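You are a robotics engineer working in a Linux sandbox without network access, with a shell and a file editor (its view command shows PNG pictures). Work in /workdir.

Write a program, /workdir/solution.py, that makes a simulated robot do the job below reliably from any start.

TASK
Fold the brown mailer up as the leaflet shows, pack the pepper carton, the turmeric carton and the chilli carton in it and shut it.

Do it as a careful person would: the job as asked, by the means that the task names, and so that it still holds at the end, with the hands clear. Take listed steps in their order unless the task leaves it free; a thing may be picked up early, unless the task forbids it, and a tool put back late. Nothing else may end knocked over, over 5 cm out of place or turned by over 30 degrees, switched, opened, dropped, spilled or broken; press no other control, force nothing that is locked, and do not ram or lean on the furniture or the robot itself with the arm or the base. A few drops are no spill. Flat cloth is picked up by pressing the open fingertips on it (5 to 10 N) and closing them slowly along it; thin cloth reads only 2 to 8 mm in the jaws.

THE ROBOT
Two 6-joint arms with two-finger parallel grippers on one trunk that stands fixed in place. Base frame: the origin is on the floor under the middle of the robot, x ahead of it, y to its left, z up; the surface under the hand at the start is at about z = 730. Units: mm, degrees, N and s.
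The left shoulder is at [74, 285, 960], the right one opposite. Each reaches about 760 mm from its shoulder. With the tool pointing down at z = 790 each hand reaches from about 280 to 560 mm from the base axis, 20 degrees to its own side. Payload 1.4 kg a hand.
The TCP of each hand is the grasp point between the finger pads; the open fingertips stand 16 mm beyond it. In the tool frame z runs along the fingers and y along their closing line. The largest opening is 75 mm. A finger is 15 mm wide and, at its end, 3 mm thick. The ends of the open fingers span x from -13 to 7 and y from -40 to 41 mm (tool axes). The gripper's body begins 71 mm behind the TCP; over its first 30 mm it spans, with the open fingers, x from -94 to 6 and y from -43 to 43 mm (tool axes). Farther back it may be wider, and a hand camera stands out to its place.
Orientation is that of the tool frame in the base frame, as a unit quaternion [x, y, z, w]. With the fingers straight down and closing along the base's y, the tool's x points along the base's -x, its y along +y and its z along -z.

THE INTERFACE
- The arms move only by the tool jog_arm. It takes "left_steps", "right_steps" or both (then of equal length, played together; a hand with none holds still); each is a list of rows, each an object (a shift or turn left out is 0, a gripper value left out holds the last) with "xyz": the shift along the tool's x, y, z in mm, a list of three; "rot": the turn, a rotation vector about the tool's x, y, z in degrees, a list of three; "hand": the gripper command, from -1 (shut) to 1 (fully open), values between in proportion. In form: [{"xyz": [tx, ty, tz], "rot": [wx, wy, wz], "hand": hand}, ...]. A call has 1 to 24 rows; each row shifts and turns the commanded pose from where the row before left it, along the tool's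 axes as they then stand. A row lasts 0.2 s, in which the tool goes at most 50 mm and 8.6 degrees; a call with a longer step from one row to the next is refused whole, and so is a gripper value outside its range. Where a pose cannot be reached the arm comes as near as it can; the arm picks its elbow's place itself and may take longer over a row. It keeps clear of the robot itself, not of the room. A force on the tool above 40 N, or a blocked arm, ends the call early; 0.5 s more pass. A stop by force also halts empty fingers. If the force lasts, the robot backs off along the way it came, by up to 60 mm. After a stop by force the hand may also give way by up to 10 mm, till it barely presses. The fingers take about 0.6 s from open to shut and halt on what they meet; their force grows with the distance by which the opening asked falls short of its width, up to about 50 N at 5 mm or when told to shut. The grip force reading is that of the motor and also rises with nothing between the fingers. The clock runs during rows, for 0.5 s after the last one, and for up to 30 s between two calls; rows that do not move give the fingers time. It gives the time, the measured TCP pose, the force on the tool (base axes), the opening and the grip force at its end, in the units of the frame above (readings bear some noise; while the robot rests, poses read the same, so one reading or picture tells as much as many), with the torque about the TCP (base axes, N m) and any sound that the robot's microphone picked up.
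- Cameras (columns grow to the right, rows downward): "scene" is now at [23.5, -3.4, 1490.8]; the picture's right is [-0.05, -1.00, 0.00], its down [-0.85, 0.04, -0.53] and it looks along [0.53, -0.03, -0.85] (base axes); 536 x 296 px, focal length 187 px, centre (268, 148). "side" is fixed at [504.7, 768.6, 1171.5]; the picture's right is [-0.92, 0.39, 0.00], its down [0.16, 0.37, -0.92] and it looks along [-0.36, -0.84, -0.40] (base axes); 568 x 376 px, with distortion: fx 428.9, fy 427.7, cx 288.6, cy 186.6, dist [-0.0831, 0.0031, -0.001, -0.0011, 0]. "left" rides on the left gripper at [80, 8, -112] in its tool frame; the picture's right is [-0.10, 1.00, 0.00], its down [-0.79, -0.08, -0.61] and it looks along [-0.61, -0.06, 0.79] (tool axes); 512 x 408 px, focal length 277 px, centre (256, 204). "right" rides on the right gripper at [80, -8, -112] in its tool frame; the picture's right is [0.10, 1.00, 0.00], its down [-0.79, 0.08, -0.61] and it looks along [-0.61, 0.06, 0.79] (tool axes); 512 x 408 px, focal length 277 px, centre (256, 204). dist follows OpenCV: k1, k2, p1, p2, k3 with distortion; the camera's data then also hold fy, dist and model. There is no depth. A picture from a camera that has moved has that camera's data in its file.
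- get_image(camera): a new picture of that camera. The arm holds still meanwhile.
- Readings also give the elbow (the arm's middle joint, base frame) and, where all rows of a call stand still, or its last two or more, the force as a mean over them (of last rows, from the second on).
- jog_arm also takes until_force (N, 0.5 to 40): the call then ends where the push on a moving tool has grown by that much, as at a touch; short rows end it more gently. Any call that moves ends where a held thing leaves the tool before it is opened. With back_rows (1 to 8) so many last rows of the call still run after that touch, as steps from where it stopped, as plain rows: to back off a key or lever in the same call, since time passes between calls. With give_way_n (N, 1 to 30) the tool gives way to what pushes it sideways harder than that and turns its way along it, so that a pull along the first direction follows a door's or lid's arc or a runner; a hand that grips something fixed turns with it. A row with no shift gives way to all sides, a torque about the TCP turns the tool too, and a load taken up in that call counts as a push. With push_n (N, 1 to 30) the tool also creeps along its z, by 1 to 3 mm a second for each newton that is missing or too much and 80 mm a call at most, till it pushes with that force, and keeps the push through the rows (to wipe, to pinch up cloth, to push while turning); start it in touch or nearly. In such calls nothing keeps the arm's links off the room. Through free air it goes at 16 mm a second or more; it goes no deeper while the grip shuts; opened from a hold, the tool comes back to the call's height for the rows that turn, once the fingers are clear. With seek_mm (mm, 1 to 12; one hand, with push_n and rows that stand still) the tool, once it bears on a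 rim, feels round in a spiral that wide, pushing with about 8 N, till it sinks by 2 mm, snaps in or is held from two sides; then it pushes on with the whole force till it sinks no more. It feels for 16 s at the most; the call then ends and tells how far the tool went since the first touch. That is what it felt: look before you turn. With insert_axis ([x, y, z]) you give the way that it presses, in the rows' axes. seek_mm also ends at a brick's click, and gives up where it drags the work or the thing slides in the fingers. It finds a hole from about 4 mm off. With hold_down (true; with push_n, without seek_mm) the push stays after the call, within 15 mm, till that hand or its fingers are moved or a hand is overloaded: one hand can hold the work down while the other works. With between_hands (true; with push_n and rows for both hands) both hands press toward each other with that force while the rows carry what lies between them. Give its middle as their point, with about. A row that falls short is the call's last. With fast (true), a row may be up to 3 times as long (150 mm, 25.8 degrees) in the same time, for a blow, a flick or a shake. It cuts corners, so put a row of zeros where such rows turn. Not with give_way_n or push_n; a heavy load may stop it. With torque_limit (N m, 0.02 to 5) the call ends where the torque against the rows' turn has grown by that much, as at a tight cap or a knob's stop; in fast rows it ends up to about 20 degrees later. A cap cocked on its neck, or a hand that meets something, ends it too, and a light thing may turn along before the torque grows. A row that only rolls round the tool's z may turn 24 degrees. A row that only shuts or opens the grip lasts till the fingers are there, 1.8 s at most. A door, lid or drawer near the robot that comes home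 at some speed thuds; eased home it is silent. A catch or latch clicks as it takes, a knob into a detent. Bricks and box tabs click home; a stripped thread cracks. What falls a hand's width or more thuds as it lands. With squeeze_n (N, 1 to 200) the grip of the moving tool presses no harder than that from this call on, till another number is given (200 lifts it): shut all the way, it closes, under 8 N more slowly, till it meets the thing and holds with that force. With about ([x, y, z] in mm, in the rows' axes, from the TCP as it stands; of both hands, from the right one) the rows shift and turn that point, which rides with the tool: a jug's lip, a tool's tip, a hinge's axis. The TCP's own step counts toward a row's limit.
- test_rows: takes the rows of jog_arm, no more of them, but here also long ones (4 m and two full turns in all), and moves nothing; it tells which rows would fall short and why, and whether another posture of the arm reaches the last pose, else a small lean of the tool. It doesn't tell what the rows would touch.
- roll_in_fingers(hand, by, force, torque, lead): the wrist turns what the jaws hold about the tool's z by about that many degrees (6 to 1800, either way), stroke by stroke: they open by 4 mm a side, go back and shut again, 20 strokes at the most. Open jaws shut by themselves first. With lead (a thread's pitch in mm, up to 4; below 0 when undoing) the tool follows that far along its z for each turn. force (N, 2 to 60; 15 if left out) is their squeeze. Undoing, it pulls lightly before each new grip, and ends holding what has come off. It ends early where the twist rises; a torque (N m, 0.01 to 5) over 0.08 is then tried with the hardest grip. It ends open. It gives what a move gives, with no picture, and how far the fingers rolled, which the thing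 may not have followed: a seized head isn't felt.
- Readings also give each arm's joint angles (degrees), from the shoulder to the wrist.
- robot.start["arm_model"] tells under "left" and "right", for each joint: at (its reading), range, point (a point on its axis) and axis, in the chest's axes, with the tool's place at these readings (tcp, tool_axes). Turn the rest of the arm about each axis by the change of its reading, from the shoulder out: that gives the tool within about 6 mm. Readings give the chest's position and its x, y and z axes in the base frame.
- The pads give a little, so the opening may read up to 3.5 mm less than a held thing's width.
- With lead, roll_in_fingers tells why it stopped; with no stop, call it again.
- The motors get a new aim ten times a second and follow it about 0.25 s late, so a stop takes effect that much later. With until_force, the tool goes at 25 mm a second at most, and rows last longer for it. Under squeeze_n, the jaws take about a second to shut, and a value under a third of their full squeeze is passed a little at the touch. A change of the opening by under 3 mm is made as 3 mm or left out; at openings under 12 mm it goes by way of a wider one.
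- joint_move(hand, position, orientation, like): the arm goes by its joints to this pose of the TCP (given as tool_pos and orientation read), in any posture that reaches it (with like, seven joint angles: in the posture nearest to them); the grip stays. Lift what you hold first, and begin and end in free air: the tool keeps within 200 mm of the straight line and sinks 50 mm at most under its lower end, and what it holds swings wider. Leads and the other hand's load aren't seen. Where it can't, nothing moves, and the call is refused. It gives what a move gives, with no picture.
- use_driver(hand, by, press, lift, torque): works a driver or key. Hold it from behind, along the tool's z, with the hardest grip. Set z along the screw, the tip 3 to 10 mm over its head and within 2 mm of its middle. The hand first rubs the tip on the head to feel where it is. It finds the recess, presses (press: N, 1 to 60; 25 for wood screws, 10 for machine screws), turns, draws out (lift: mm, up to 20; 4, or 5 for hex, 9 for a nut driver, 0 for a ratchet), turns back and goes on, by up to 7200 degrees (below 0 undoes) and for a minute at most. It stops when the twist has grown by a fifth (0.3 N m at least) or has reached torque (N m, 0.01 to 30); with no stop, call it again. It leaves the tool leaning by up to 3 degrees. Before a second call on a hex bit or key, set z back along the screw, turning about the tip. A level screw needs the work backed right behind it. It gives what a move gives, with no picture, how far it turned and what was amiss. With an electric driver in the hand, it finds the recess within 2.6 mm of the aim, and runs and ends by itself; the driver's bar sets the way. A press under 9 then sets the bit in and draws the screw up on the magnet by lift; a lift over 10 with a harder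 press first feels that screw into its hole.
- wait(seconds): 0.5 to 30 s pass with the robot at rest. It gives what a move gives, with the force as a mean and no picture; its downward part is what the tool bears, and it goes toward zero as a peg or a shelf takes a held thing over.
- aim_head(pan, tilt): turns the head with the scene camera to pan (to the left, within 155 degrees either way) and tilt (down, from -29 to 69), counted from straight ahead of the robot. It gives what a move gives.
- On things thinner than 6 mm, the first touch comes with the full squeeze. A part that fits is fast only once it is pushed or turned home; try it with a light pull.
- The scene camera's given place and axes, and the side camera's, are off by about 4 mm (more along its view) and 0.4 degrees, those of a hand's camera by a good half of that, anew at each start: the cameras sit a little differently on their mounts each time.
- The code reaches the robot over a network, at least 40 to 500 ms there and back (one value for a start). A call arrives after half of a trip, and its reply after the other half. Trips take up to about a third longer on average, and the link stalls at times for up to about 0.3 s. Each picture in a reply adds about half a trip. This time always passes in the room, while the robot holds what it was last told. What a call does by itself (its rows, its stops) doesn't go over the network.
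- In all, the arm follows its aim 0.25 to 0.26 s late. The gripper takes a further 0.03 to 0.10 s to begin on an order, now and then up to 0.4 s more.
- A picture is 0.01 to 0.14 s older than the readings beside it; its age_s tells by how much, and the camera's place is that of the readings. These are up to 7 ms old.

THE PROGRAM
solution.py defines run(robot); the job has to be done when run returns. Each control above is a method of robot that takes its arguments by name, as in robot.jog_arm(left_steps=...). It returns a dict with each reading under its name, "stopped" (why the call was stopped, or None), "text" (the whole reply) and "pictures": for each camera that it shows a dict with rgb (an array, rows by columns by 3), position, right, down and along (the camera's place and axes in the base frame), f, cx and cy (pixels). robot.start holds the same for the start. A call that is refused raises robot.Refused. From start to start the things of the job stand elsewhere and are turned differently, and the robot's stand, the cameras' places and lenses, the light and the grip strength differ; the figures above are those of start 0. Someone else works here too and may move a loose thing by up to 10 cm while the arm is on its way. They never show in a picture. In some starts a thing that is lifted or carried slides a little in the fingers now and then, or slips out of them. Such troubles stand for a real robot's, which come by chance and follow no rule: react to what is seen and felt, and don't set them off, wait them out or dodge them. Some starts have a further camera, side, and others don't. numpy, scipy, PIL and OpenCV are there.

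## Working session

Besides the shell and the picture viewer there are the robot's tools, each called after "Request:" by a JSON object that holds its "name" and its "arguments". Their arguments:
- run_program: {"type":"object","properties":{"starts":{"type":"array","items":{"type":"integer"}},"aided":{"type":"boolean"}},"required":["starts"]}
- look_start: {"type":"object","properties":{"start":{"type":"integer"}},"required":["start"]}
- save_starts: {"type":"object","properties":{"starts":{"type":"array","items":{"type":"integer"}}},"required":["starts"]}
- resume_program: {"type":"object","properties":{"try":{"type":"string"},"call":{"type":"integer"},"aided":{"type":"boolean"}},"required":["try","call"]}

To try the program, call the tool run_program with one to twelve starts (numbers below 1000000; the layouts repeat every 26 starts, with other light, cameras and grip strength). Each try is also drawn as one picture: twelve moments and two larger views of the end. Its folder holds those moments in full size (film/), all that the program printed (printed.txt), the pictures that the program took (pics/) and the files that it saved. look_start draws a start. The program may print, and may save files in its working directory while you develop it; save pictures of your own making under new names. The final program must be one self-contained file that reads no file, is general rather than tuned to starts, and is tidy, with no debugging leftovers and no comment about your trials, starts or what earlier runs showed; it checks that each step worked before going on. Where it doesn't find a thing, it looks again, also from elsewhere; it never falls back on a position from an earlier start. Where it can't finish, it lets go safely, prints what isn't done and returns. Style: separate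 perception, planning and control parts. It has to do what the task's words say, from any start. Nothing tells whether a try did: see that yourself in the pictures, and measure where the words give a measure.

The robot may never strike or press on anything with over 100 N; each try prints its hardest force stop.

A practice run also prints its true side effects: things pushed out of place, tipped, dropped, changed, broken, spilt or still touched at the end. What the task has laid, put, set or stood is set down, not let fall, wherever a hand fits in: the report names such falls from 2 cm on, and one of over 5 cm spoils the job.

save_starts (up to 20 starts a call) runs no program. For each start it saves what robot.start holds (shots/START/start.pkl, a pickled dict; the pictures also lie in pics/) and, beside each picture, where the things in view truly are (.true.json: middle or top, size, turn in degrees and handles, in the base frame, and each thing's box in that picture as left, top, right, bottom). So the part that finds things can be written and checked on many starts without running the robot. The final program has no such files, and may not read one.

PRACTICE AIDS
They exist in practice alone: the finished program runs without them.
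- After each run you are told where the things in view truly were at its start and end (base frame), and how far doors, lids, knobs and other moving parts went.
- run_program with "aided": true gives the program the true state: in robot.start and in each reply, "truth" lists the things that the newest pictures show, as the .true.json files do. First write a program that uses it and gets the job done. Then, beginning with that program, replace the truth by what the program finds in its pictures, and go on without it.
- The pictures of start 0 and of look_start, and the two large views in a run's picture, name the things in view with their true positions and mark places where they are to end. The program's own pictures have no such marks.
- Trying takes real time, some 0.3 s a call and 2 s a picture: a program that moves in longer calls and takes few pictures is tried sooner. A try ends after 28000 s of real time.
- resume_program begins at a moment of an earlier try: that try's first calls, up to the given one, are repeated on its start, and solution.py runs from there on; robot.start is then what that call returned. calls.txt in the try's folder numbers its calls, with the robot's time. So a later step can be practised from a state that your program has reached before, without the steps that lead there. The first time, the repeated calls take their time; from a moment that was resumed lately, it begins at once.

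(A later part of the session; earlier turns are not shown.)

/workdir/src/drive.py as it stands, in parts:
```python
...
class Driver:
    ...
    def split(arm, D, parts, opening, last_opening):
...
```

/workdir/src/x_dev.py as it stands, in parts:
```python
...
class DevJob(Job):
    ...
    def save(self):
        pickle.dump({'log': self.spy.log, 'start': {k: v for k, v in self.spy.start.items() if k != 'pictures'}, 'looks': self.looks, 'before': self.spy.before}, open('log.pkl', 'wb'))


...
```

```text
truly, at the start (base frame, mm): brown mailer middle [409.0, -74.0, 741.0], turned -45.0 degrees; pepper carton middle [229.0, 222.0, 748.0], turned 46.0 degrees; brown mailer inside top [411.0, -71.0, 742.0], turned -45.0 degrees; turmeric carton middle [668.0, -263.0, 748.0], turned -64.0 degrees; chilli carton middle [479.0, -267.0, 748.0], turned 117.0 degrees; brown mailer left inner wall middle [290.0, 45.0, 741.0], turned to -0.0 degrees (shut 90.0, open 0.0); brown mailer front wall middle [358.0, -125.0, 741.0], turned to 0.0 degrees (shut 90.0, open 0.0); brown mailer right front ear middle [432.0, -196.0, 741.0], turned to -0.0 degrees (shut 90.0, open 0.0); brown mailer left wall top middle [309.0, 25.0, 741.0], turned to -0.0 degrees (shut 90.0, open 0.0); brown mailer left outer wall middle [329.0, 5.0, 741.0], turned to 0.0 degrees (shut 90.0, open 0.0); brown mailer left back ear middle [385.0, 49.0, 741.0], turned to 0.0 degrees (shut 90.0, open 0.0); brown mailer left front ear middle [286.0, -51.0, 741.0], turned to -0.0 degrees (shut 90.0, open 0.0); brown mailer right outer wall middle [488.0, -153.0, 741.0], turned to 0.0 degrees (shut 90.0, open 0.0); brown mailer right wall top middle [508.0, -173.0, 741.0], turned to -0.0 degrees (shut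 90.0, open 0.0); brown mailer left lid wing middle [442.0, 96.0, 741.0], turned to 0.0 degrees (shut 90.0, open 0.0); brown mailer right inner wall middle [528.0, -192.0, 741.0], turned to -0.0 degrees (shut 90.0, open 0.0)
truly, at the end (base frame, mm): brown mailer middle [385.0, -28.0, 741.0], turned -93.0 degrees; pepper carton middle [395.0, 12.0, 750.0], turned 86.0 degrees; brown mailer inside top [389.0, -29.0, 742.0], turned -93.0 degrees; turmeric carton middle [389.0, -28.0, 750.0], turned -93.0 degrees; chilli carton middle [388.0, -68.0, 750.0], turned 87.0 degrees; brown mailer right wall top middle [381.0, -112.0, 793.0], turned to 89.5 degrees (shut 90.0, open 0.0); brown mailer left wall top middle [389.0, 55.0, 793.0], turned to 90.6 degrees (shut 90.0, open 0.0); brown mailer right front ear middle [354.0, -111.0, 766.0], turned to 89.4 degrees (shut 90.0, open 0.0); brown mailer left front ear middle [362.0, 56.0, 766.0], turned to 89.4 degrees (shut 90.0, open 0.0); brown mailer right lid wing middle [381.0, -101.0, 773.0], turned to 103.3 degrees (shut 90.0, open 0.0); brown mailer left lid wing middle [388.0, 48.0, 772.0], turned to 92.1 degrees (shut 90.0, open 0.0); brown mailer right inner wall middle [381.0, -109.0, 768.0], turned to 89.7 degrees (shut 90.0, open 0.0); brown mailer right outer wall middle [381.0, -114.0, 767.0], turned to 89.5 degrees (shut 90.0, open 0.0); brown mailer left inner wall middle [388.0, 52.0, 768.0], turned to 88.6 degrees (shut 90.0, open 0.0); brown mailer left outer wall middle [389.0, 58.0, 767.0], turned to 89.5 degrees (shut 90.0, open 0.0); brown mailer lid middle [384.0, -28.0, 791.0], turned to 91.0 degrees (shut 90.0, open 0.0)
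truly, parts that move: brown mailer left inner wall turns from 90 (shut) to 0 (open) degrees: -0 at the start, -0 to 100.9 on the way, 88.6 at the end; brown mailer front wall turns from 90 (shut) to 0 (open) degrees: 0 at the start, 0 to 148.1 on the way, 89 at the end; brown mailer right front ear turns from 90 (shut) to 0 (open) degrees: -0 at the start, -19.8 to 172 on the way, 89.4 at the end; brown mailer left wall top turns from 90 (shut) to 0 (open) degrees: -0 at the start, -1 to 100.6 on the way, 90.6 at the end; brown mailer left outer wall turns from 90 (shut) to 0 (open) degrees: 0 at the start, -0.1 to 90.5 on the way, 89.5 at the end; brown mailer left back ear turns from 90 (shut) to 0 (open) degrees: 0 at the start, -40.8 to 172 on the way, 89.4 at the end; brown mailer left front ear turns from 90 (shut) to 0 (open) degrees: -0 at the start, -7.5 to 172 on the way, 89.4 at the end; brown mailer right outer wall turns from 90 (shut) to 0 (open) degrees: 0 at the start, 0 to 90.5 on the way, 89.5 at the end

start 1010: the program ran to its end; ended at 874 s after 415 calls; force stops 1, the hardest at 52 N; side effects: none; picture: runs/062_start1010/film.png
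truly, at the start (base frame, mm): brown mailer middle [472.0, 5.0, 741.0], turned -45.0 degrees; pepper carton middle [329.0, 289.0, 748.0], turned -161.0 degrees; brown mailer inside top [474.0, 8.0, 742.0], turned -45.0 degrees; turmeric carton middle [609.0, -233.0, 748.0], turned 159.0 degrees; chilli carton middle [763.0, -155.0, 748.0], turned -72.0 degrees; brown mailer left inner wall middle [353.0, 124.0, 741.0], turned to -0.0 degrees (shut 90.0, open 0.0); brown mailer left wall top middle [372.0, 104.0, 741.0], turned to -0.0 degrees (shut 90.0, open 0.0); brown mailer left outer wall middle [392.0, 84.0, 741.0], turned to 0.0 degrees (shut 90.0, open 0.0); brown mailer left front ear middle [349.0, 28.0, 741.0], turned to -0.0 degrees (shut 90.0, open 0.0); brown mailer left back ear middle [448.0, 128.0, 741.0], turned to 0.0 degrees (shut 90.0, open 0.0); brown mailer left lid wing middle [505.0, 175.0, 741.0], turned to 0.0 degrees (shut 90.0, open 0.0); brown mailer front wall middle [421.0, -46.0, 741.0], turned to 0.0 degrees (shut 90.0, open 0.0); brown mailer back wall middle [523.0, 56.0, 741.0], turned to -0.0 degrees (shut 90.0, open 0.0); sample parcel work board middle [520.0, 53.0, 735.0], turned -45.0 degrees; brown mailer lid middle [573.0, 106.0, 741.0], turned to -0.0 degrees (shut 90.0, open 0.0); brown mailer right front ear middle [495.0, -117.0, 741.0], turned to -0.0 degrees (shut 90.0, open 0.0)
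truly, at the end (base frame, mm): brown mailer middle [390.0, 71.0, 741.0], turned -92.0 degrees; pepper carton middle [404.0, 115.0, 750.0], turned -92.0 degrees; brown mailer inside top [394.0, 71.0, 742.0], turned -92.0 degrees; turmeric carton middle [413.0, 23.0, 760.0], turned 178.0 degrees; chilli carton middle [403.0, 67.0, 750.0], turned -92.0 degrees; brown mailer left lid wing middle [392.0, 148.0, 811.0], turned to 92.4 degrees (shut 90.0, open 0.0); brown mailer tuck flap middle [355.0, 73.0, 839.0], turned to 89.4 degrees (shut 90.0, open 0.0); brown mailer right lid wing middle [387.0, -2.0, 812.0], turned to 103.4 degrees (shut 90.0, open 0.0); brown mailer left wall top middle [392.0, 155.0, 793.0], turned to 90.5 degrees (shut 90.0, open 0.0); brown mailer right wall top middle [387.0, -12.0, 793.0], turned to 87.9 degrees (shut 90.0, open 0.0); brown mailer lid middle [403.0, 71.0, 824.0], turned to 45.9 degrees (shut 90.0, open 0.0); brown mailer left front ear middle [366.0, 156.0, 765.0], turned to 89.4 degrees (shut 90.0, open 0.0); brown mailer left inner wall middle [392.0, 152.0, 768.0], turned to 88.7 degrees (shut 90.0, open 0.0); brown mailer left outer wall middle [392.0, 157.0, 767.0], turned to 89.5 degrees (shut 90.0, open 0.0); brown mailer right front ear middle [361.0, -11.0, 765.0], turned to 89.4 degrees (shut 90.0, open 0.0); brown mailer right outer wall middle [387.0, -15.0, 767.0], turned to 89.5 degrees (shut 90.0, open 0.0)
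truly, parts that move: brown mailer left inner wall turns from 90 (shut) to 0 (open) degrees: -0 at the start, -0 to 116.5 on the way, 88.7 at the end; brown mailer left wall top turns from 90 (shut) to 0 (open) degrees: -0 at the start, -0.9 to 103.9 on the way, 90.5 at the end; brown mailer left outer wall turns from 90 (shut) to 0 (open) degrees: 0 at the start, -0.2 to 90.5 on the way, 89.5 at the end; brown mailer left front ear turns from 90 (shut) to 0 (open) degrees: -0 at the start, -5.9 to 172 on the way, 89.4 at the end; brown mailer left back ear turns from 90 (shut) to 0 (open) degrees: 0 at the start, -53.7 to 166.6 on the way, 89.4 at the end; brown mailer left lid wing turns from 90 (shut) to 0 (open) degrees: 0 at the start, -13.2 to 172 on the way, 92.4 at the end; brown mailer front wall turns from 90 (shut) to 0 (open) degrees: 0 at the start, 0 to 146.6 on the way, 90 at the end; brown mailer back wall turns from 90 (shut) to 0 (open) degrees: -0 at the start, -0 to 159.5 on the way, 87.9 at the end
While clearing the board: stopped in row 2 (left hand): the force on the tool passed its limit at 52 N (the readings are from after the stop); the commanded pose is now the measured one.
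While packing the turmeric carton: the turmeric carton is not found on the board.
While shutting the lid: the mailer is not where it was.
Stopped: shutting the lid did not work.
Not done: shutting the lid.

start 1011: the program ran to its end; ended at 631 s after 333 calls; force stops 0; side effects: none; picture: runs/062_start1011/film.png
truly, at the start (base frame, mm): brown mailer middle [472.0, -66.0, 741.0], turned -45.0 degrees; pepper carton middle [371.0, 169.0, 748.0], turned 134.0 degrees; brown mailer inside top [474.0, -63.0, 742.0], turned -45.0 degrees; turmeric carton middle [725.0, -185.0, 748.0], turned -118.0 degrees; chilli carton middle [712.0, -289.0, 748.0], turned 156.0 degrees; brown mailer left inner wall middle [353.0, 53.0, 741.0], turned to -0.0 degrees (shut 90.0, open 0.0); brown mailer left wall top middle [372.0, 33.0, 741.0], turned to -0.0 degrees (shut 90.0, open 0.0); brown mailer left outer wall middle [392.0, 13.0, 741.0], turned to 0.0 degrees (shut 90.0, open 0.0); brown mailer left front ear middle [349.0, -43.0, 741.0], turned to -0.0 degrees (shut 90.0, open 0.0); brown mailer left back ear middle [448.0, 57.0, 741.0], turned to 0.0 degrees (shut 90.0, open 0.0); brown mailer front wall middle [421.0, -116.0, 741.0], turned to 0.0 degrees (shut 90.0, open 0.0); brown mailer right front ear middle [495.0, -188.0, 741.0], turned to -0.0 degrees (shut 90.0, open 0.0); brown mailer left lid wing middle [505.0, 104.0, 741.0], turned to 0.0 degrees (shut 90.0, open 0.0); brown mailer right outer wall middle [551.0, -145.0, 741.0], turned to 0.0 degrees (shut 90.0, open 0.0); brown mailer back wall middle [523.0, -15.0, 741.0], turned to -0.0 degrees (shut 90.0, open 0.0); sample parcel work board middle [520.0, -18.0, 735.0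], turned -45.0 degrees
truly, at the end (base frame, mm): brown mailer middle [385.0, 12.0, 741.0], turned -93.0 degrees; pepper carton middle [397.0, 56.0, 750.0], turned 82.0 degrees; brown mailer inside top [389.0, 12.0, 742.0], turned -93.0 degrees; turmeric carton middle [396.0, 16.0, 750.0], turned -98.0 degrees; chilli carton middle [393.0, -23.0, 750.0], turned 82.0 degrees; brown mailer right wall top middle [381.0, -71.0, 793.0], turned to 90.4 degrees (shut 90.0, open 0.0); brown mailer left wall top middle [389.0, 96.0, 793.0], turned to 89.3 degrees (shut 90.0, open 0.0); brown mailer right lid wing middle [379.0, -60.0, 776.0], turned to 103.3 degrees (shut 90.0, open 0.0); brown mailer right front ear middle [354.0, -70.0, 766.0], turned to 89.4 degrees (shut 90.0, open 0.0); brown mailer left lid wing middle [387.0, 89.0, 775.0], turned to 92.0 degrees (shut 90.0, open 0.0); brown mailer left front ear middle [362.0, 97.0, 766.0], turned to 89.4 degrees (shut 90.0, open 0.0); brown mailer right outer wall middle [381.0, -73.0, 767.0], turned to 89.5 degrees (shut 90.0, open 0.0); brown mailer right inner wall middle [381.0, -68.0, 768.0], turned to 88.8 degrees (shut 90.0, open 0.0); brown mailer left inner wall middle [389.0, 93.0, 768.0], turned to 89.9 degrees (shut 90.0, open 0.0); brown mailer left outer wall middle [389.0, 98.0, 767.0], turned to 89.5 degrees (shut 90.0, open 0.0); brown mailer lid middle [384.0, 12.0, 794.0], turned to 86.8 degrees (shut 90.0, open 0.0)
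truly, parts that move: brown mailer left inner wall turns from 90 (shut) to 0 (open) degrees: -0 at the start, -0 to 111.5 on the way, 89.9 at the end; brown mailer left wall top turns from 90 (shut) to 0 (open) degrees: -0 at the start, -1 to 101.6 on the way, 89.3 at the end; brown mailer left outer wall turns from 90 (shut) to 0 (open) degrees: 0 at the start, -0.1 to 90.5 on the way, 89.5 at the end; brown mailer left front ear turns from 90 (shut) to 0 (open) degrees: -0 at the start, -4.3 to 172 on the way, 89.4 at the end; brown mailer left back ear turns from 90 (shut) to 0 (open) degrees: 0 at the start, -30.1 to 172 on the way, 89.4 at the end; brown mailer front wall turns from 90 (shut) to 0 (open) degrees: 0 at the start, 0 to 145.8 on the way, 89.1 at the end; brown mailer right front ear turns from 90 (shut) to 0 (open) degrees: -0 at the start, -14.1 to 172 on the way, 89.4 at the end; brown mailer left lid wing turns from 90 (shut) to 0 (open) degrees: 0 at the start, -8.2 to 172.1 on the way, 92 at the end

start 1012: the program ran to its end; ended at 572 s after 309 calls; force stops 0; side effects: none; picture: runs/062_start1012/film.png
truly, at the start (base frame, mm): brown mailer middle [436.0, -30.0, 741.0], turned -45.0 degrees; pepper carton middle [238.0, 180.0, 748.0], turned -33.0 degrees; brown mailer inside top [439.0, -28.0, 742.0], turned -45.0 degrees; turmeric carton middle [572.0, -260.0, 748.0], turned 92.0 degrees; chilli carton middle [666.0, -293.0, 748.0], turned 81.0 degrees; brown mailer left inner wall middle [318.0, 88.0, 741.0], turned to -0.0 degrees (shut 90.0, open 0.0); brown mailer left wall top middle [337.0, 69.0, 741.0], turned to -0.0 degrees (shut 90.0, open 0.0); brown mailer left front ear middle [314.0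, -7.0, 741.0], turned to -0.0 degrees (shut 90.0, open 0.0); brown mailer left outer wall middle [357.0, 49.0, 741.0], turned to 0.0 degrees (shut 90.0, open 0.0); brown mailer left back ear middle [413.0, 92.0, 741.0], turned to 0.0 degrees (shut 90.0, open 0.0); brown mailer front wall middle [386.0, -81.0, 741.0], turned to 0.0 degrees (shut 90.0, open 0.0); brown mailer left lid wing middle [470.0, 139.0, 741.0], turned to 0.0 degrees (shut 90.0, open 0.0); brown mailer back wall middle [487.0, 21.0, 741.0], turned to -0.0 degrees (shut 90.0, open 0.0); sample parcel work board middle [484.0, 18.0, 735.0], turned -45.0 degrees; brown mailer lid middle [537.0, 71.0, 741.0], turned to -0.0 degrees (shut 90.0, open 0.0); brown mailer right front ear middle [459.0, -153.0, 741.0], turned to -0.0 degrees (shut 90.0, open 0.0)
truly, at the end (base frame, mm): brown mailer middle [389.0, 3.0, 741.0], turned -93.0 degrees; pepper carton middle [402.0, 43.0, 750.0], turned -98.0 degrees; brown mailer inside top [393.0, 3.0, 742.0], turned -93.0 degrees; turmeric carton middle [401.0, 4.0, 750.0], turned 82.0 degrees; chilli carton middle [390.0, -35.0, 750.0], turned 82.0 degrees; brown mailer right wall top middle [385.0, -80.0, 793.0], turned to 86.2 degrees (shut 90.0, open 0.0); brown mailer left wall top middle [393.0, 87.0, 793.0], turned to 89.4 degrees (shut 90.0, open 0.0); brown mailer right lid wing middle [383.0, -70.0, 777.0], turned to 103.3 degrees (shut 90.0, open 0.0); brown mailer right front ear middle [358.0, -79.0, 765.0], turned to 89.4 degrees (shut 90.0, open 0.0); brown mailer left lid wing middle [390.0, 80.0, 776.0], turned to 92.9 degrees (shut 90.0, open 0.0); brown mailer right inner wall middle [385.0, -78.0, 768.0], turned to 93.0 degrees (shut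 90.0, open 0.0); brown mailer right outer wall middle [385.0, -83.0, 767.0], turned to 89.5 degrees (shut 90.0, open 0.0); brown mailer left front ear middle [366.0, 88.0, 765.0], turned to 89.4 degrees (shut 90.0, open 0.0); brown mailer lid middle [388.0, 3.0, 795.0], turned to 85.6 degrees (shut 90.0, open 0.0); brown mailer left inner wall middle [392.0, 84.0, 768.0], turned to 89.7 degrees (shut 90.0, open 0.0); brown mailer left outer wall middle [393.0, 89.0, 767.0], turned to 89.5 degrees (shut 90.0, open 0.0)
truly, parts that move: brown mailer left inner wall turns from 90 (shut) to 0 (open) degrees: -0 at the start, -0 to 111.8 on the way, 89.7 at the end; brown mailer left wall top turns from 90 (shut) to 0 (open) degrees: -0 at the start, -0.9 to 101.3 on the way, 89.4 at the end; brown mailer left front ear turns from 90 (shut) to 0 (open) degrees: -0 at the start, -4.4 to 172 on the way, 89.4 at the end; brown mailer left outer wall turns from 90 (shut) to 0 (open) degrees: 0 at the start, -0.1 to 90.5 on the way, 89.5 at the end; brown mailer left back ear turns from 90 (shut) to 0 (open) degrees: 0 at the start, -44.3 to 171.3 on the way, 89.4 at the end; brown mailer front wall turns from 90 (shut) to 0 (open) degrees: 0 at the start, 0 to 145.9 on the way, 89.2 at the end; brown mailer left lid wing turns from 90 (shut) to 0 (open) degrees: 0 at the start, -8.2 to 172 on the way, 92.9 at the end; brown mailer back wall turns from 90 (shut) to 0 (open) degrees: -0 at the start, -0 to 157.1 on the way, 91.5 at the end
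```

View /workdir/runs/062_start1010/film.png

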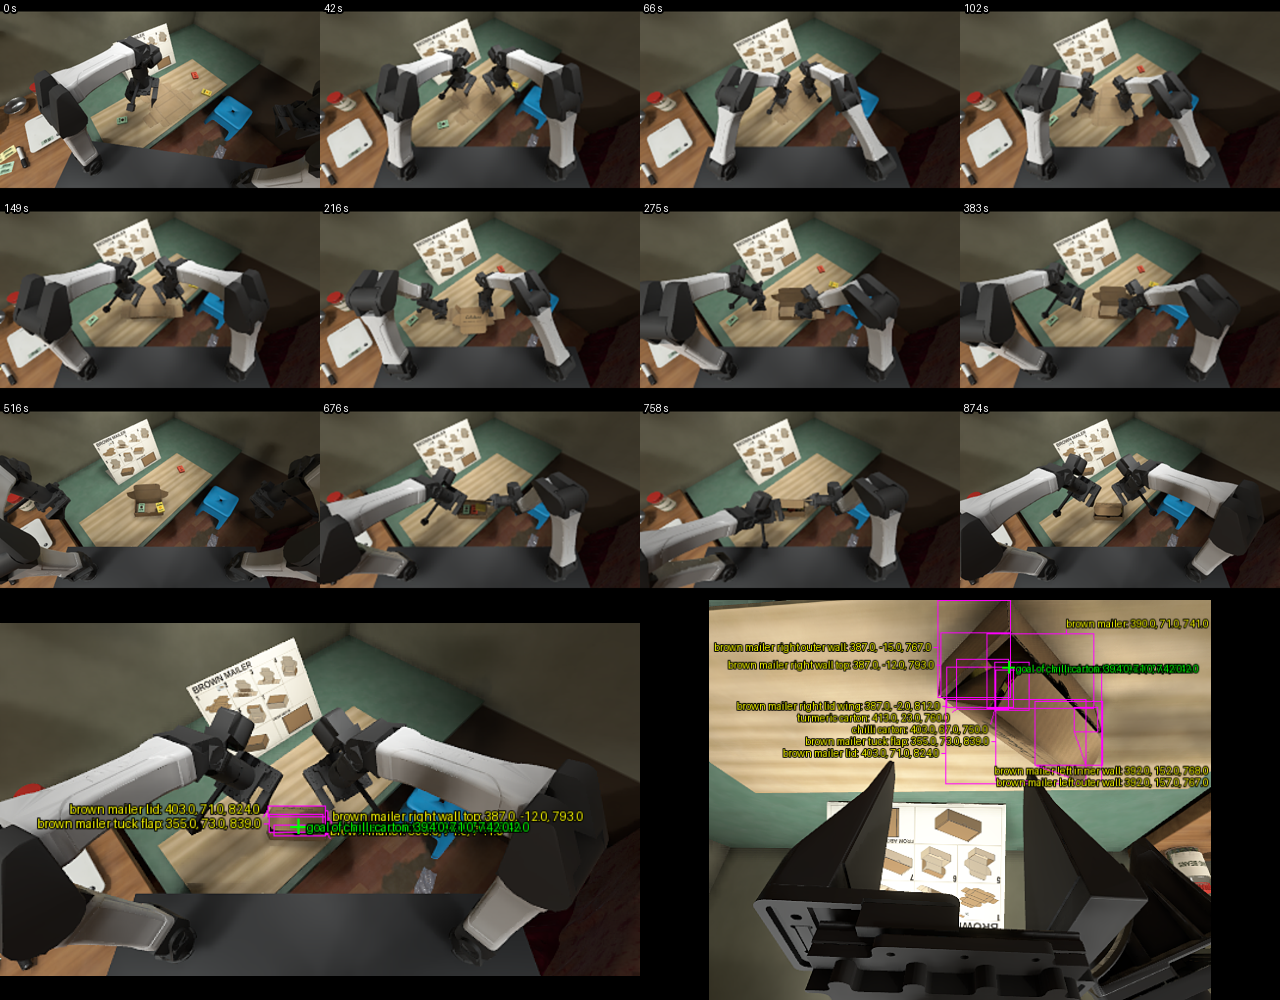

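View /workdir/runs/062_start1012/film.png

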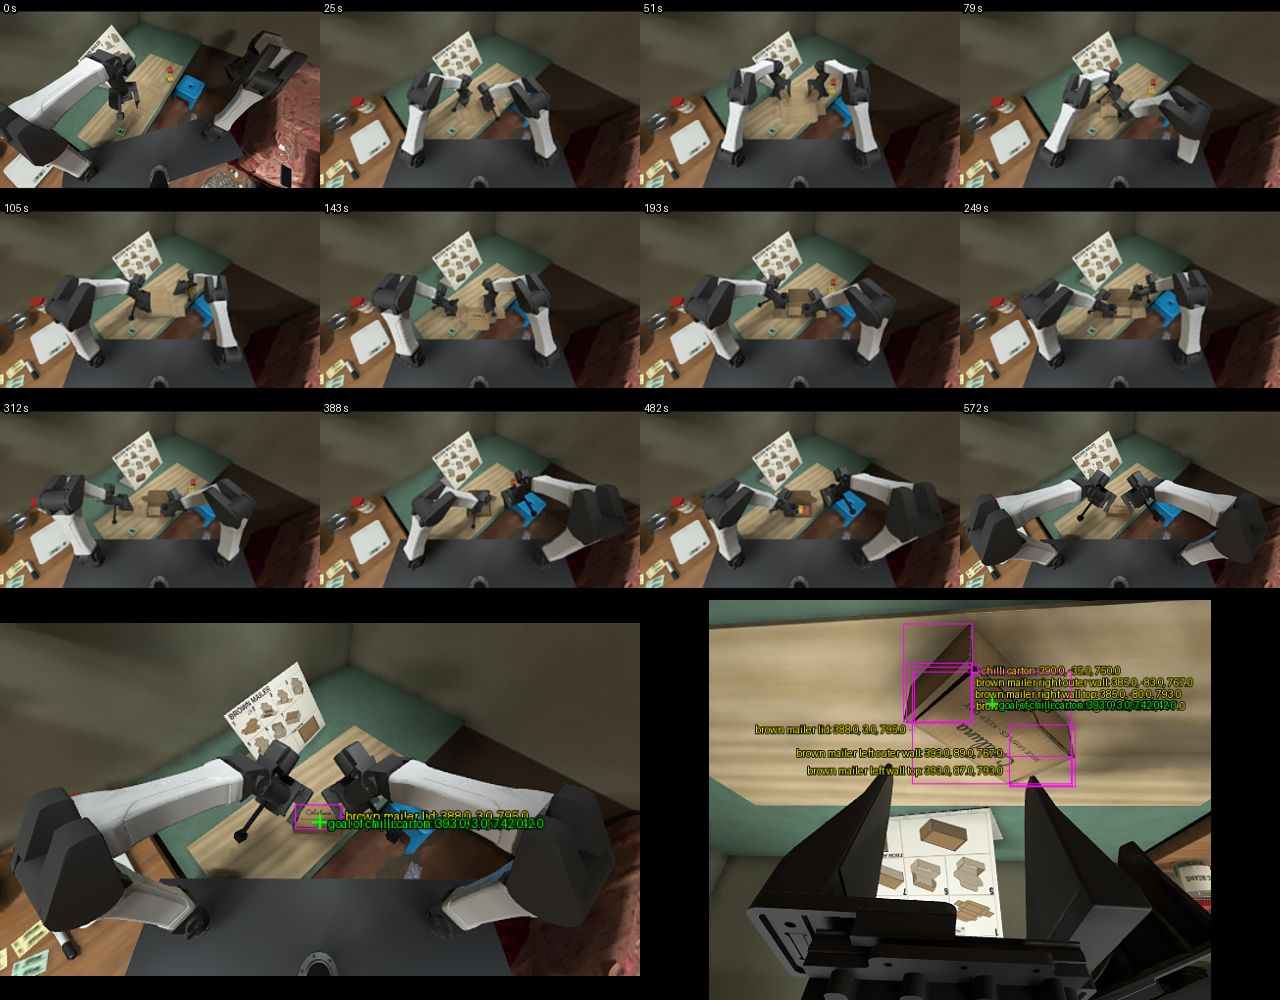

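```bash
cd /workdir; for d in runs/062_*; do echo $d $(cat $d/printed.txt | cut -c1-100); done; head -3 runs/062_start1010/calls.txt | cut -c1-400; awk '{print $1,$2,$3,$4,$5,$6,$7,$8}' runs/062_start1010/calls.txt | sed -n 1,50p | cut -c1-120
```

```text
runs/062_start1001
runs/062_start1002
runs/062_start1003
runs/062_start1004
runs/062_start1005
runs/062_start1006
runs/062_start1007
runs/062_start1008
runs/062_start1009
runs/062_start1010 While clearing the board: stopped in row 2 (left hand): the force on the tool passed its limit at 52 While packing the turmeric carton: the turmeric carton is not found on the board. While shutting the lid: the mailer is not where it was. Stopped: shutting the lid did not work. Not done: shutting the lid.
runs/062_start1011
runs/062_start1012
1 2.9 s jog_arm
2 4.2 s aim_head
3 4.6 s get_image
1 2.9 s jog_arm    
2 4.2 s aim_head    
3 4.6 s get_image    
4 6.3 s get_image    
5 7.0 s get_image    
6 11.3 s jog_arm    
7 11.6 s get_image    
8 12.1 s get_image    
9 15.1 s jog_arm    
10 15.4 s get_image    
11 15.9 s get_image    
12 22.9 s jog_arm    
13 23.2 s get_image    
14 25.3 s jog_arm    
15 26.9 s jog_arm    
16 28.6 s jog_arm    
17 29.7 s jog_arm    
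18 31.7 s jog_arm    
19 33.4 s jog_arm    
20 35.6 s jog_arm    
21 38.6 s jog_arm    
22 39.0 s get_image    
23 39.5 s get_image    
24 41.7 s jog_arm    
25 42.0 s get_image    
26 42.5 s get_image    
27 46.1 s jog_arm    
28 46.4 s get_image    
29 48.6 s jog_arm    
30 49.0 s get_image    
31 50.8 s jog_arm    
32 52.5 s jog_arm    
33 54.5 s jog_arm    
34 57.9 s jog_arm    
35 59.8 s jog_arm    
36 60.1 s get_image    
37 64.1 s jog_arm    
38 66.1 s jog_arm    
39 67.3 s jog_arm    
40 68.6 s jog_arm    
41 73.4 s jog_arm    
42 74.7 s jog_arm    
43 75.9 s jog_arm    
44 77.2 s jog_arm    
45 78.6 s jog_arm    
46 79.8 s jog_arm    
47 81.1 s jog_arm    
48 82.8 s jog_arm    
49 84.8 s jog_arm    
50 85.2 s get_image    
```

```bash
cd /workdir; awk '$2>440 && $2<700' runs/062_start1010/calls.txt | awk '{printf "%s:%s:%s ", $1,$2,substr($4,1,3)}'; echo; ls runs/062_start1010/pics/*.png | xargs -n1 basename | tr '\n' ' '
```

```text
220:440.1:jog 221:444.5:jog 222:444.8:get 223:446.1:jog 224:448.8:jog 225:450.0:jog 226:454.1:jog 227:455.8:jog 228:459.1:jog 229:459.4:get 230:459.9:get 231:462.6:jog 232:466.4:jog 233:466.7:get 234:468.4:jog 235:471.2:jog 236:472.9:jog 237:478.0:jog 238:478.3:get 239:479.6:jog 240:482.3:jog 241:483.5:jog 242:486.6:jog 243:490.7:jog 244:492.3:jog 245:494.4:jog 246:494.7:get 247:495.2:get 248:499.9:jog 249:500.3:get 250:500.8:get 251:504.6:jog 252:504.9:get 253:505.4:get 254:508.4:jog 255:508.7:get 256:509.2:get 257:510.3:get 258:514.1:jog 259:515.5:aim 260:515.8:get 261:516.8:get 262:517.3:get 263:519.4:jog 264:521.0:jog 265:524.5:jog 266:524.9:get 267:525.3:get 268:527.3:jog 269:527.7:get 270:528.2:get 271:530.2:jog 272:535.7:jog 273:536.0:get 274:538.9:jog 275:540.5:jog 276:542.2:jog 277:544.4:jog 278:546.6:jog 279:546.9:get 280:548.5:jog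 281:554.2:jog 282:554.6:get 283:556.6:jog 284:558.2:jog 285:559.6:jog 286:562.1:jog 287:563.9:jog 288:564.2:get 289:565.8:jog 290:569.1:jog 291:569.4:get 292:571.3:jog 293:574.2:jog 294:575.8:jog 295:582.0:jog 296:582.3:get 297:584.2:jog 298:586.8:jog 299:588.1:jog 300:591.2:jog 301:592.8:jog 302:594.9:jog 303:596.6:jog 304:596.9:get 305:597.4:get 306:600.7:jog 307:603.0:jog 308:604.4:jog 309:605.7:jog 310:606.9:jog 311:609.3:jog 312:611.6:jog 313:614.1:jog 314:614.4:get 315:614.9:get 316:625.4:jog 317:629.2:jog 318:630.9:jog 319:632.4:jog 320:632.7:get 321:635.3:jog 322:635.6:get 323:639.4:jog 324:642.6:jog 325:645.8:jog 326:648.6:jog 327:649.7:jog 328:654.0:jog 329:654.3:get 330:656.7:jog 331:657.0:get 332:660.9:jog 333:664.1:jog 334:667.4:jog 335:670.2:jog 336:672.1:jog 337:675.5:jog 338:675.9:get 339:678.2:jog 340:678.5:get 341:682.6:jog 342:685.5:jog 343:687.0:jog 344:688.4:jog 345:689.9:jog 346:690.9:jog 347:693.9:jog 348:697.2:jog 349:699.9:jog 
000_left.png 000_right.png 000_scene.png 000_side.png 003_scene.png 004_right.png 005_left.png 008_right.png 009_left.png 011_right.png 012_left.png 015_left.png 026_right.png 027_left.png 030_right.png 031_left.png 033_left.png 036_left.png 044_left.png 062_right.png 063_left.png 079_right.png 080_left.png 083_right.png 084_left.png 086_right.png 087_left.png 090_right.png 091_left.png 093_right.png 094_left.png 097_right.png 098_left.png 100_right.png 101_left.png 112_right.png 113_left.png 119_right.png 121_right.png 129_right.png 135_right.png 136_left.png 147_right.png 148_left.png 155_left.png 157_left.png 163_left.png 166_left.png 171_left.png 174_left.png 181_right.png 184_right.png 190_right.png 192_right.png 197_right.png 200_right.png 208_right.png 210_right.png 225_right.png 226_left.png 233_left.png 235_left.png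 251_right.png 252_left.png 256_left.png 261_left.png 269_right.png 270_left.png 273_right.png 279_right.png 287_right.png 288_left.png 291_right.png 292_left.png 294_right.png 295_left.png 297_right.png 298_left.png 299_right.png 302_scene.png 303_right.png 304_left.png 308_right.png 309_left.png 311_right.png 312_left.png 315_right.png 322_right.png 325_right.png 331_right.png 334_right.png 340_right.png 348_right.png 349_left.png 359_right.png 360_left.png 365_right.png 367_right.png 375_left.png 377_left.png 385_left.png 387_left.png 401_right.png 402_left.png 407_right.png 409_right.png 416_left.png 418_left.png 421_left.png 423_left.png 428_right.png 429_left.png 431_right.png 432_left.png 437_right.png 439_right.png 446_left.png 448_left.png 463_right.png 464_left.png 
```

```bash
cd /workdir; cat > tools/tile.py <<'E'
import sys,glob,os
from PIL import Image, ImageDraw
d='/workdir/runs/'+sys.argv[1]; want=list(map(int,sys.argv[3:]))
calls=[l.split() for l in open(d+'/calls.txt') if 'get_image' in l]
files=[f for f in sorted(glob.glob(d+'/pics/*.png')) if not os.path.basename(f).startswith('000')]
calls=calls[-len(files):]
m={int(c[0]):(f,c[1]) for c,f in zip(calls,files)}
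ims=[(c,)+m[c] for c in want]; cols=3 if len(ims)<=9 else 4
o=Image.new('RGB',(512*cols,408*((len(ims)+cols-1)//cols)))
for i,(c,f,t) in enumerate(ims):
    im=Image.open(f).convert('RGB'); ImageDraw.Draw(im).text((4,4),f'{c} {t}s {os.path.basename(f)}',fill=(255,255,0))
    o.paste(im,((i%cols)*512,(i//cols)*408))
o.save(f'/workdir/v/{sys.argv[2]}.png')
E
python3 tools/tile.py 062_start1010 a 233 238 246 247 249 250 255 256 304 305 314 315
```

```text
(no output)
```

View /workdir/v/a.png

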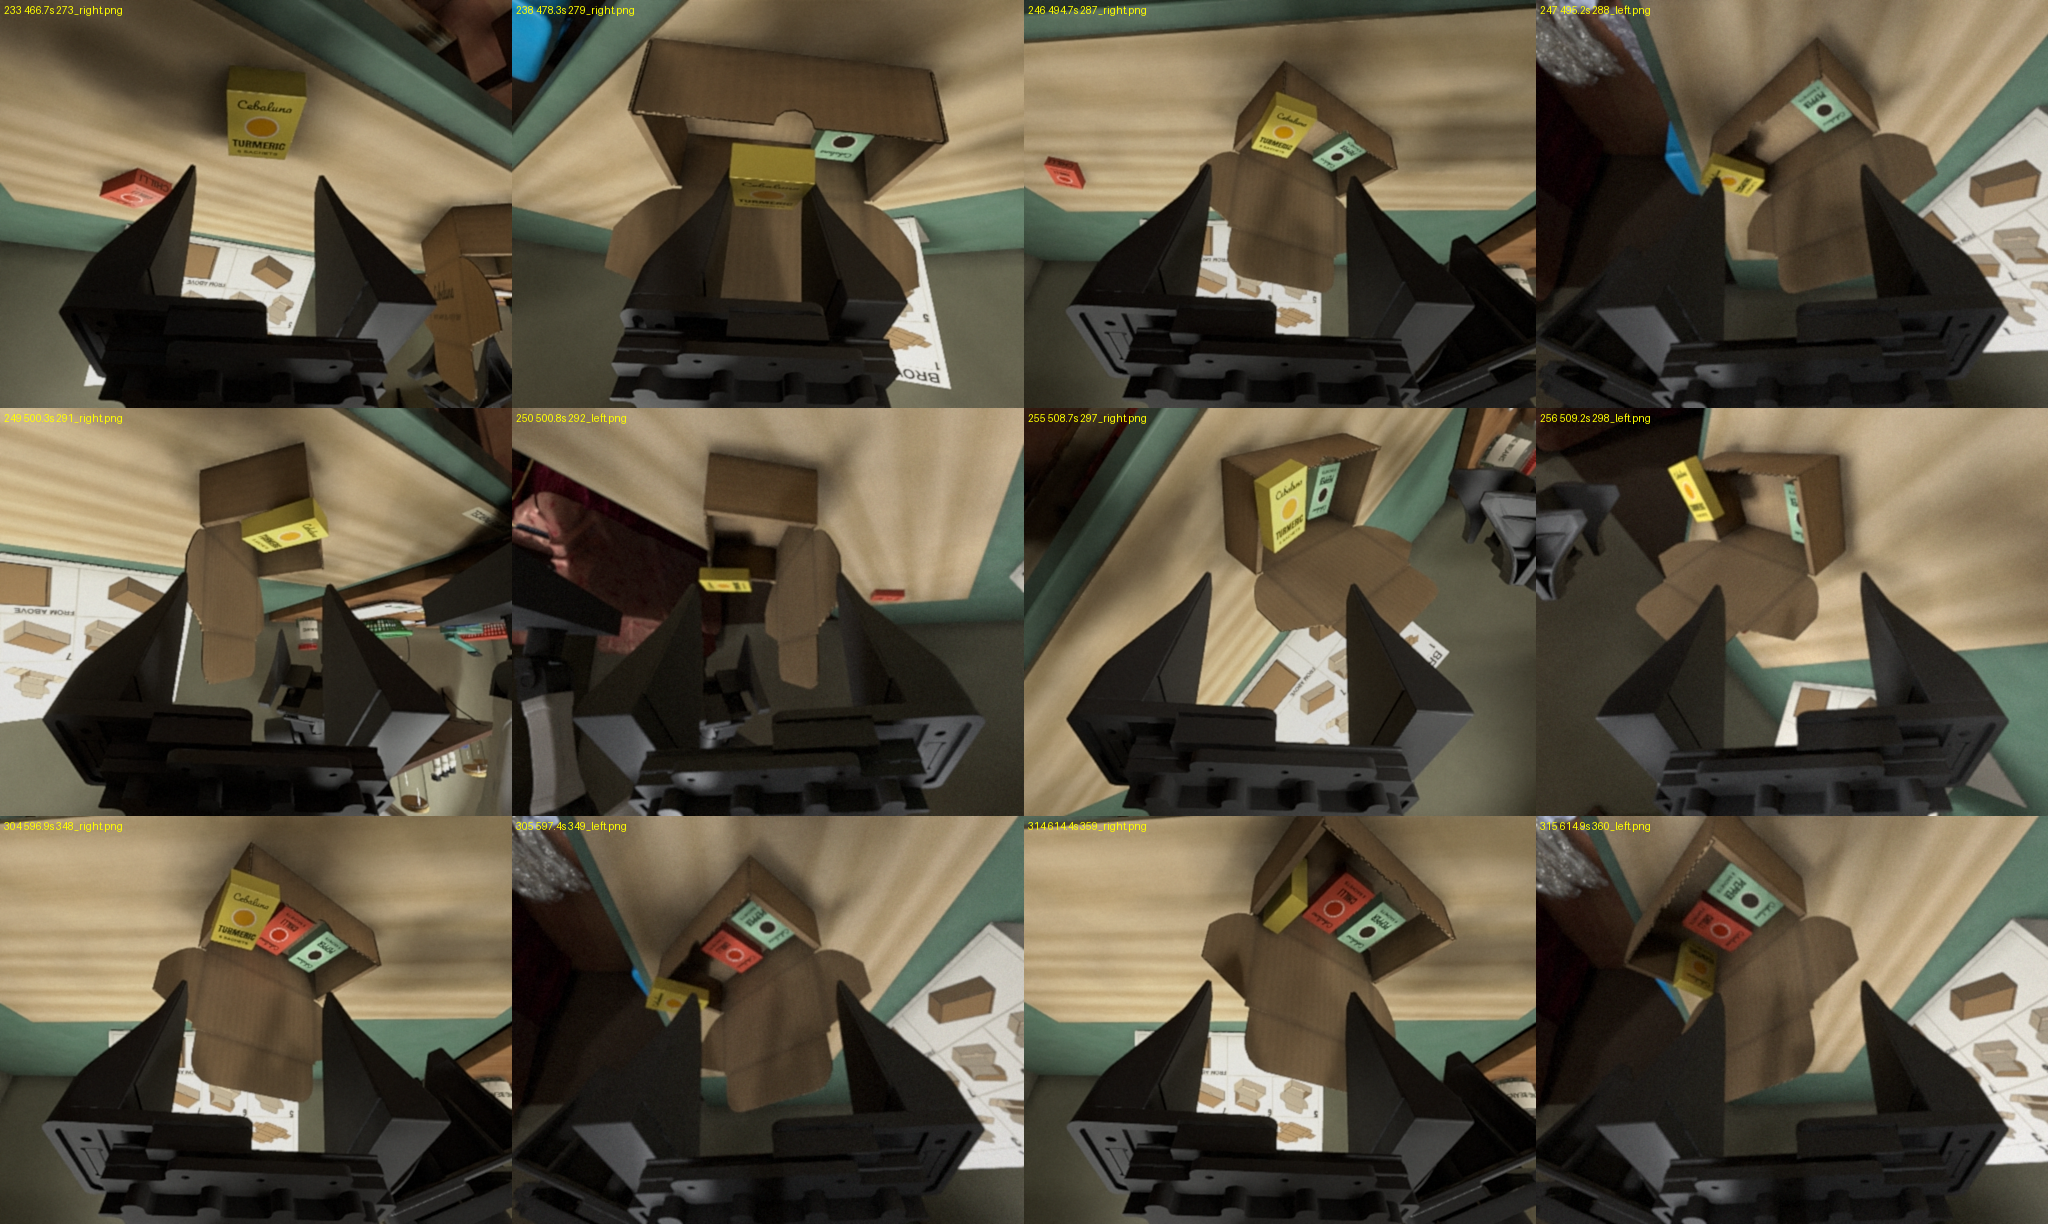

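```bash
cd /workdir; cat > /tmp/h.py <<'E'
import glob,cv2,numpy as np,sys,os
rows=[]
for d in sorted(glob.glob('/workdir/runs/05[3-7]_*')+glob.glob('/workdir/runs/06[1-2]_*')):
    for f in sorted(glob.glob(d+'/pics/*_right.png')+glob.glob(d+'/pics/*_left.png')):
        n=int(os.path.basename(f)[:3])
        if n<190: continue
        im=cv2.imread(f).astype(np.float32)[...,::-1]
        L=np.log(cv2.GaussianBlur(im,(0,0),1)+8); ch=-np.diff(L,axis=2)
        # fingers close: dark at (200,230) and (320,230)
        g=im.mean(2)
        if not (g[222:230,203:211].mean()<50 and g[222:230,310:318].mean()<50 and g[215:222,195:200].mean()<60): continue
        base=np.median(ch[40:120,20:500].reshape(-1,2),0); c=ch-base
        for name,col in {'pepper': (-0.35, -0.06), 'turmeric': (-0.02, 0.57), 'chilli': (0.65, 0.01)}.items():
            col=np.array(col); al=c@col/(col@col); ac=c@np.array([-col[1],col[0]])/(col@col)
            m=((al>0.5)&(abs(ac)<0.5*al)&(g>20))[100:260,240:280]
            r=np.flatnonzero(m.mean(1)>0.5)
            if len(r)>25 and m[70:85].mean()>0.6: rows.append((os.path.basename(d),os.path.basename(f),name,r[0]+100,r[-1]+100))
import pickle; pickle.dump(rows,open('/tmp/held.pkl','wb'))
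for r in rows: print(*r, end=' | ')
E
python3 /tmp/h.py | sed 's/_start/_/g; s/.png//g' | fold -w 220 | head -70
```

```text
053_54 241_left pepper 141 225 | 053_54 269_right turmeric 150 215 | 053_54 307_right chilli 148 220 | 053_57 258_left pepper 143 215 | 053_57 278_right turmeric 144 218 | 053_57 316_right chilli 143 217 | 053_58 254_lef
t pepper 145 224 | 053_58 280_right turmeric 149 213 | 053_58 319_right chilli 145 217 | 053_59 261_left pepper 147 218 | 053_59 280_right turmeric 144 216 | 053_59 298_right chilli 146 218 | 053_60 243_left pepper 145 1
98 | 053_60 281_right turmeric 143 218 | 053_60 299_right chilli 144 221 | 053_62 305_left pepper 144 195 | 053_62 323_right turmeric 138 213 | 053_62 341_right chilli 135 208 | 053_65 229_left chilli 133 259 | 053_65 26
3_right turmeric 140 217 | 053_65 281_right chilli 145 218 | 053_66 357_right turmeric 138 216 | 053_66 375_right chilli 137 215 | 053_70 244_left pepper 144 199 | 053_70 272_right turmeric 145 218 | 053_70 311_right chi
lli 146 217 | 053_72 230_left pepper 139 226 | 053_72 268_right turmeric 144 216 | 053_72 281_right pepper 126 207 | 053_72 296_right chilli 148 214 | 053_74 239_left pepper 142 187 | 053_74 258_right turmeric 145 211 | 
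053_74 286_right chilli 142 212 | 053_76 239_left pepper 121 206 | 053_76 257_right turmeric 143 216 | 053_76 275_right chilli 140 216 | 054_103 304_left pepper 146 191 | 054_103 322_right turmeric 153 223 | 054_103 355_
right chilli 149 220 | 054_79 248_left pepper 144 215 | 054_79 266_right turmeric 142 217 | 054_79 285_right chilli 142 211 | 054_81 239_left pepper 144 192 | 054_81 258_right turmeric 149 220 | 054_81 271_right pepper 1
37 181 | 054_81 286_right chilli 146 215 | 054_87 239_left pepper 151 219 | 054_87 257_right turmeric 149 220 | 054_87 280_right pepper 154 189 | 054_87 295_right chilli 146 218 | 054_89 238_left pepper 146 219 | 054_89 
251_right pepper 136 184 | 054_89 266_right turmeric 140 214 | 054_89 284_right chilli 141 216 | 054_90 273_left pepper 137 228 | 054_90 291_right turmeric 146 216 | 054_90 319_right chilli 147 216 | 054_93 251_left pepp
er 138 206 | 054_93 269_right turmeric 142 216 | 054_93 297_right chilli 144 216 | 054_94 288_left pepper 125 208 | 054_94 307_right turmeric 152 221 | 054_94 325_right chilli 148 221 | 054_95 264_left pepper 145 195 | 0
54_95 282_right turmeric 148 207 | 054_95 300_right chilli 149 213 | 054_99 247_left pepper 151 197 | 054_99 266_right turmeric 143 210 | 054_99 284_right chilli 138 213 | 055_106 258_left pepper 139 213 | 055_106 295_ri
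ght turmeric 136 214 | 055_106 317_right pepper 175 229 | 055_106 332_right chilli 143 219 | 055_110 270_left pepper 142 221 | 055_110 289_right turmeric 151 214 | 055_110 327_right chilli 152 220 | 055_113 244_left pepp
er 147 216 | 055_113 262_right turmeric 145 219 | 055_113 285_right pepper 151 189 | 055_113 300_right chilli 143 217 | 055_116 284_left pepper 149 225 | 055_116 303_right turmeric 147 218 | 055_116 331_right chilli 147 
218 | 055_118 239_left pepper 144 193 | 055_118 267_right turmeric 145 219 | 055_118 286_right chilli 146 219 | 055_122 244_left pepper 145 220 | 055_122 273_right turmeric 144 217 | 055_122 312_right chilli 146 214 | 05
5_124 227_left pepper 138 210 | 055_124 264_right turmeric 145 218 | 055_124 293_right chilli 144 218 | 055_126 240_left pepper 142 196 | 055_126 259_right turmeric 145 216 | 055_126 288_right chilli 141 215 | 055_75 239
_left pepper 155 229 | 055_75 269_right turmeric 147 216 | 055_75 297_right chilli 145 220 | 056_108 270_left pepper 146 215 | 056_108 307_right chilli 150 213 | 056_118 256_left pepper 137 187 | 056_118 284_right turmer
ic 142 218 | 056_118 303_right chilli 144 218 | 056_131 249_left pepper 137 208 | 056_131 267_right turmeric 143 217 | 056_131 286_right chilli 145 213 | 056_133 259_left pepper 146 224 | 056_133 280_right turmeric 142 2
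19 | 056_133 292_right pepper 142 186 | 056_133 307_right chilli 150 222 | 056_134 247_left pepper 143 198 | 056_134 276_right turmeric 140 216 | 056_134 307_right chilli 135 214 | 056_137 260_left pepper 149 195 | 056_1
37 278_right turmeric 148 219 | 056_137 297_right chilli 147 219 | 056_141 233_left pepper 148 220 | 056_141 246_right pepper 136 186 | 056_141 261_right turmeric 140 216 | 056_141 280_right chilli 145 218 | 056_143 255_
left pepper 139 215 | 056_143 274_right turmeric 119 201 | 056_143 292_right chilli 137 214 | 056_154 240_left pepper 134 202 | 056_154 258_right turmeric 152 223 | 056_154 278_right chilli 148 218 | 057_159 233_left pep
per 148 193 | 057_159 252_right turmeric 153 217 | 057_159 265_right pepper 137 182 | 057_159 280_right chilli 149 215 | 057_161 248_left pepper 147 220 | 057_161 268_right turmeric 150 222 | 057_161 308_right chilli 148
 220 | 057_164 230_left pepper 143 217 | 057_164 268_right turmeric 140 216 | 057_164 286_right chilli 143 219 | 057_166 273_left pepper 140 225 | 057_166 292_right turmeric 136 211 | 057_166 310_right chilli 141 214 | 0
57_171 248_left pepper 141 221 | 057_171 266_right turmeric 144 215 | 057_171 294_right chilli 144 215 | 057_172 240_left pepper 148 218 | 057_172 258_right turmeric 146 219 | 057_172 278_right chilli 145 220 | 057_173 2
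79_left pepper 145 195 | 057_173 298_right turmeric 147 200 | 057_173 316_right chilli 150 212 | 057_175 241_left pepper 152 219 | 057_175 260_right turmeric 143 216 | 057_175 273_right pepper 149 188 | 057_175 288_right
 chilli 141 214 | 057_177 259_left pepper 145 214 | 057_177 277_right turmeric 139 209 | 057_177 296_right chilli 141 216 | 057_179 250_left pepper 155 228 | 057_179 278_right turmeric 153 225 | 057_179 306_right chilli 
149 222 | 061_208 379_left pepper 142 213 | 061_208 432_right turmeric 148 217 | 061_208 453_right chilli 145 212 | 062_1001 261_left pepper 143 214 | 062_1001 278_right turmeric 143 225 | 062_1001 296_right chilli 150 2
21 | 062_1002 252_left pepper 134 224 | 062_1002 282_right turmeric 141 216 | 062_1002 300_right chilli 146 218 | 062_1003 277_left pepper 137 206 | 062_1003 295_right turmeric 145 219 | 062_1003 322_right chilli 142 205
 | 062_1004 241_left pepper 139 206 | 062_1004 258_right turmeric 137 206 | 062_1004 278_right chilli 140 214 | 062_1005 269_left pepper 138 218 | 062_1005 286_right turmeric 145 206 | 062_1005 304_right chilli 144 220 |
 062_1006 245_left pepper 143 198 | 062_1006 272_right turmeric 145 218 | 062_1006 310_right chilli 149 220 | 062_1007 284_left pepper 151 219 | 062_1007 301_right turmeric 146 223 | 062_1007 314_right pepper 157 193 | 0
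62_1007 329_right chilli 146 221 | 062_1008 220_left pepper 135 222 | 062_1008 257_right turmeric 141 214 | 062_1008 286_right chilli 142 215 | 062_1009 270_left pepper 149 218 | 062_1009 288_right turmeric 137 206 | 062
_1009 306_right chilli 140 214 | 062_1010 261_left pepper 154 224 | 062_1010 279_right turmeric 145 206 | 062_1010 315_right pepper 128 184 | 062_1010 340_right chilli 146 218 | 062_1011 249_left pepper 158 231 | 062_101
1 276_right turmeric 146 220 | 062_1011 289_right pepper 139 187 | 062_1011 304_right chilli 144 219 | 062_1012 234_left pepper 143 213 | 062_1012 258_right turmeric 156 225 | 062_1012 277_right chilli 152 223 | 
```

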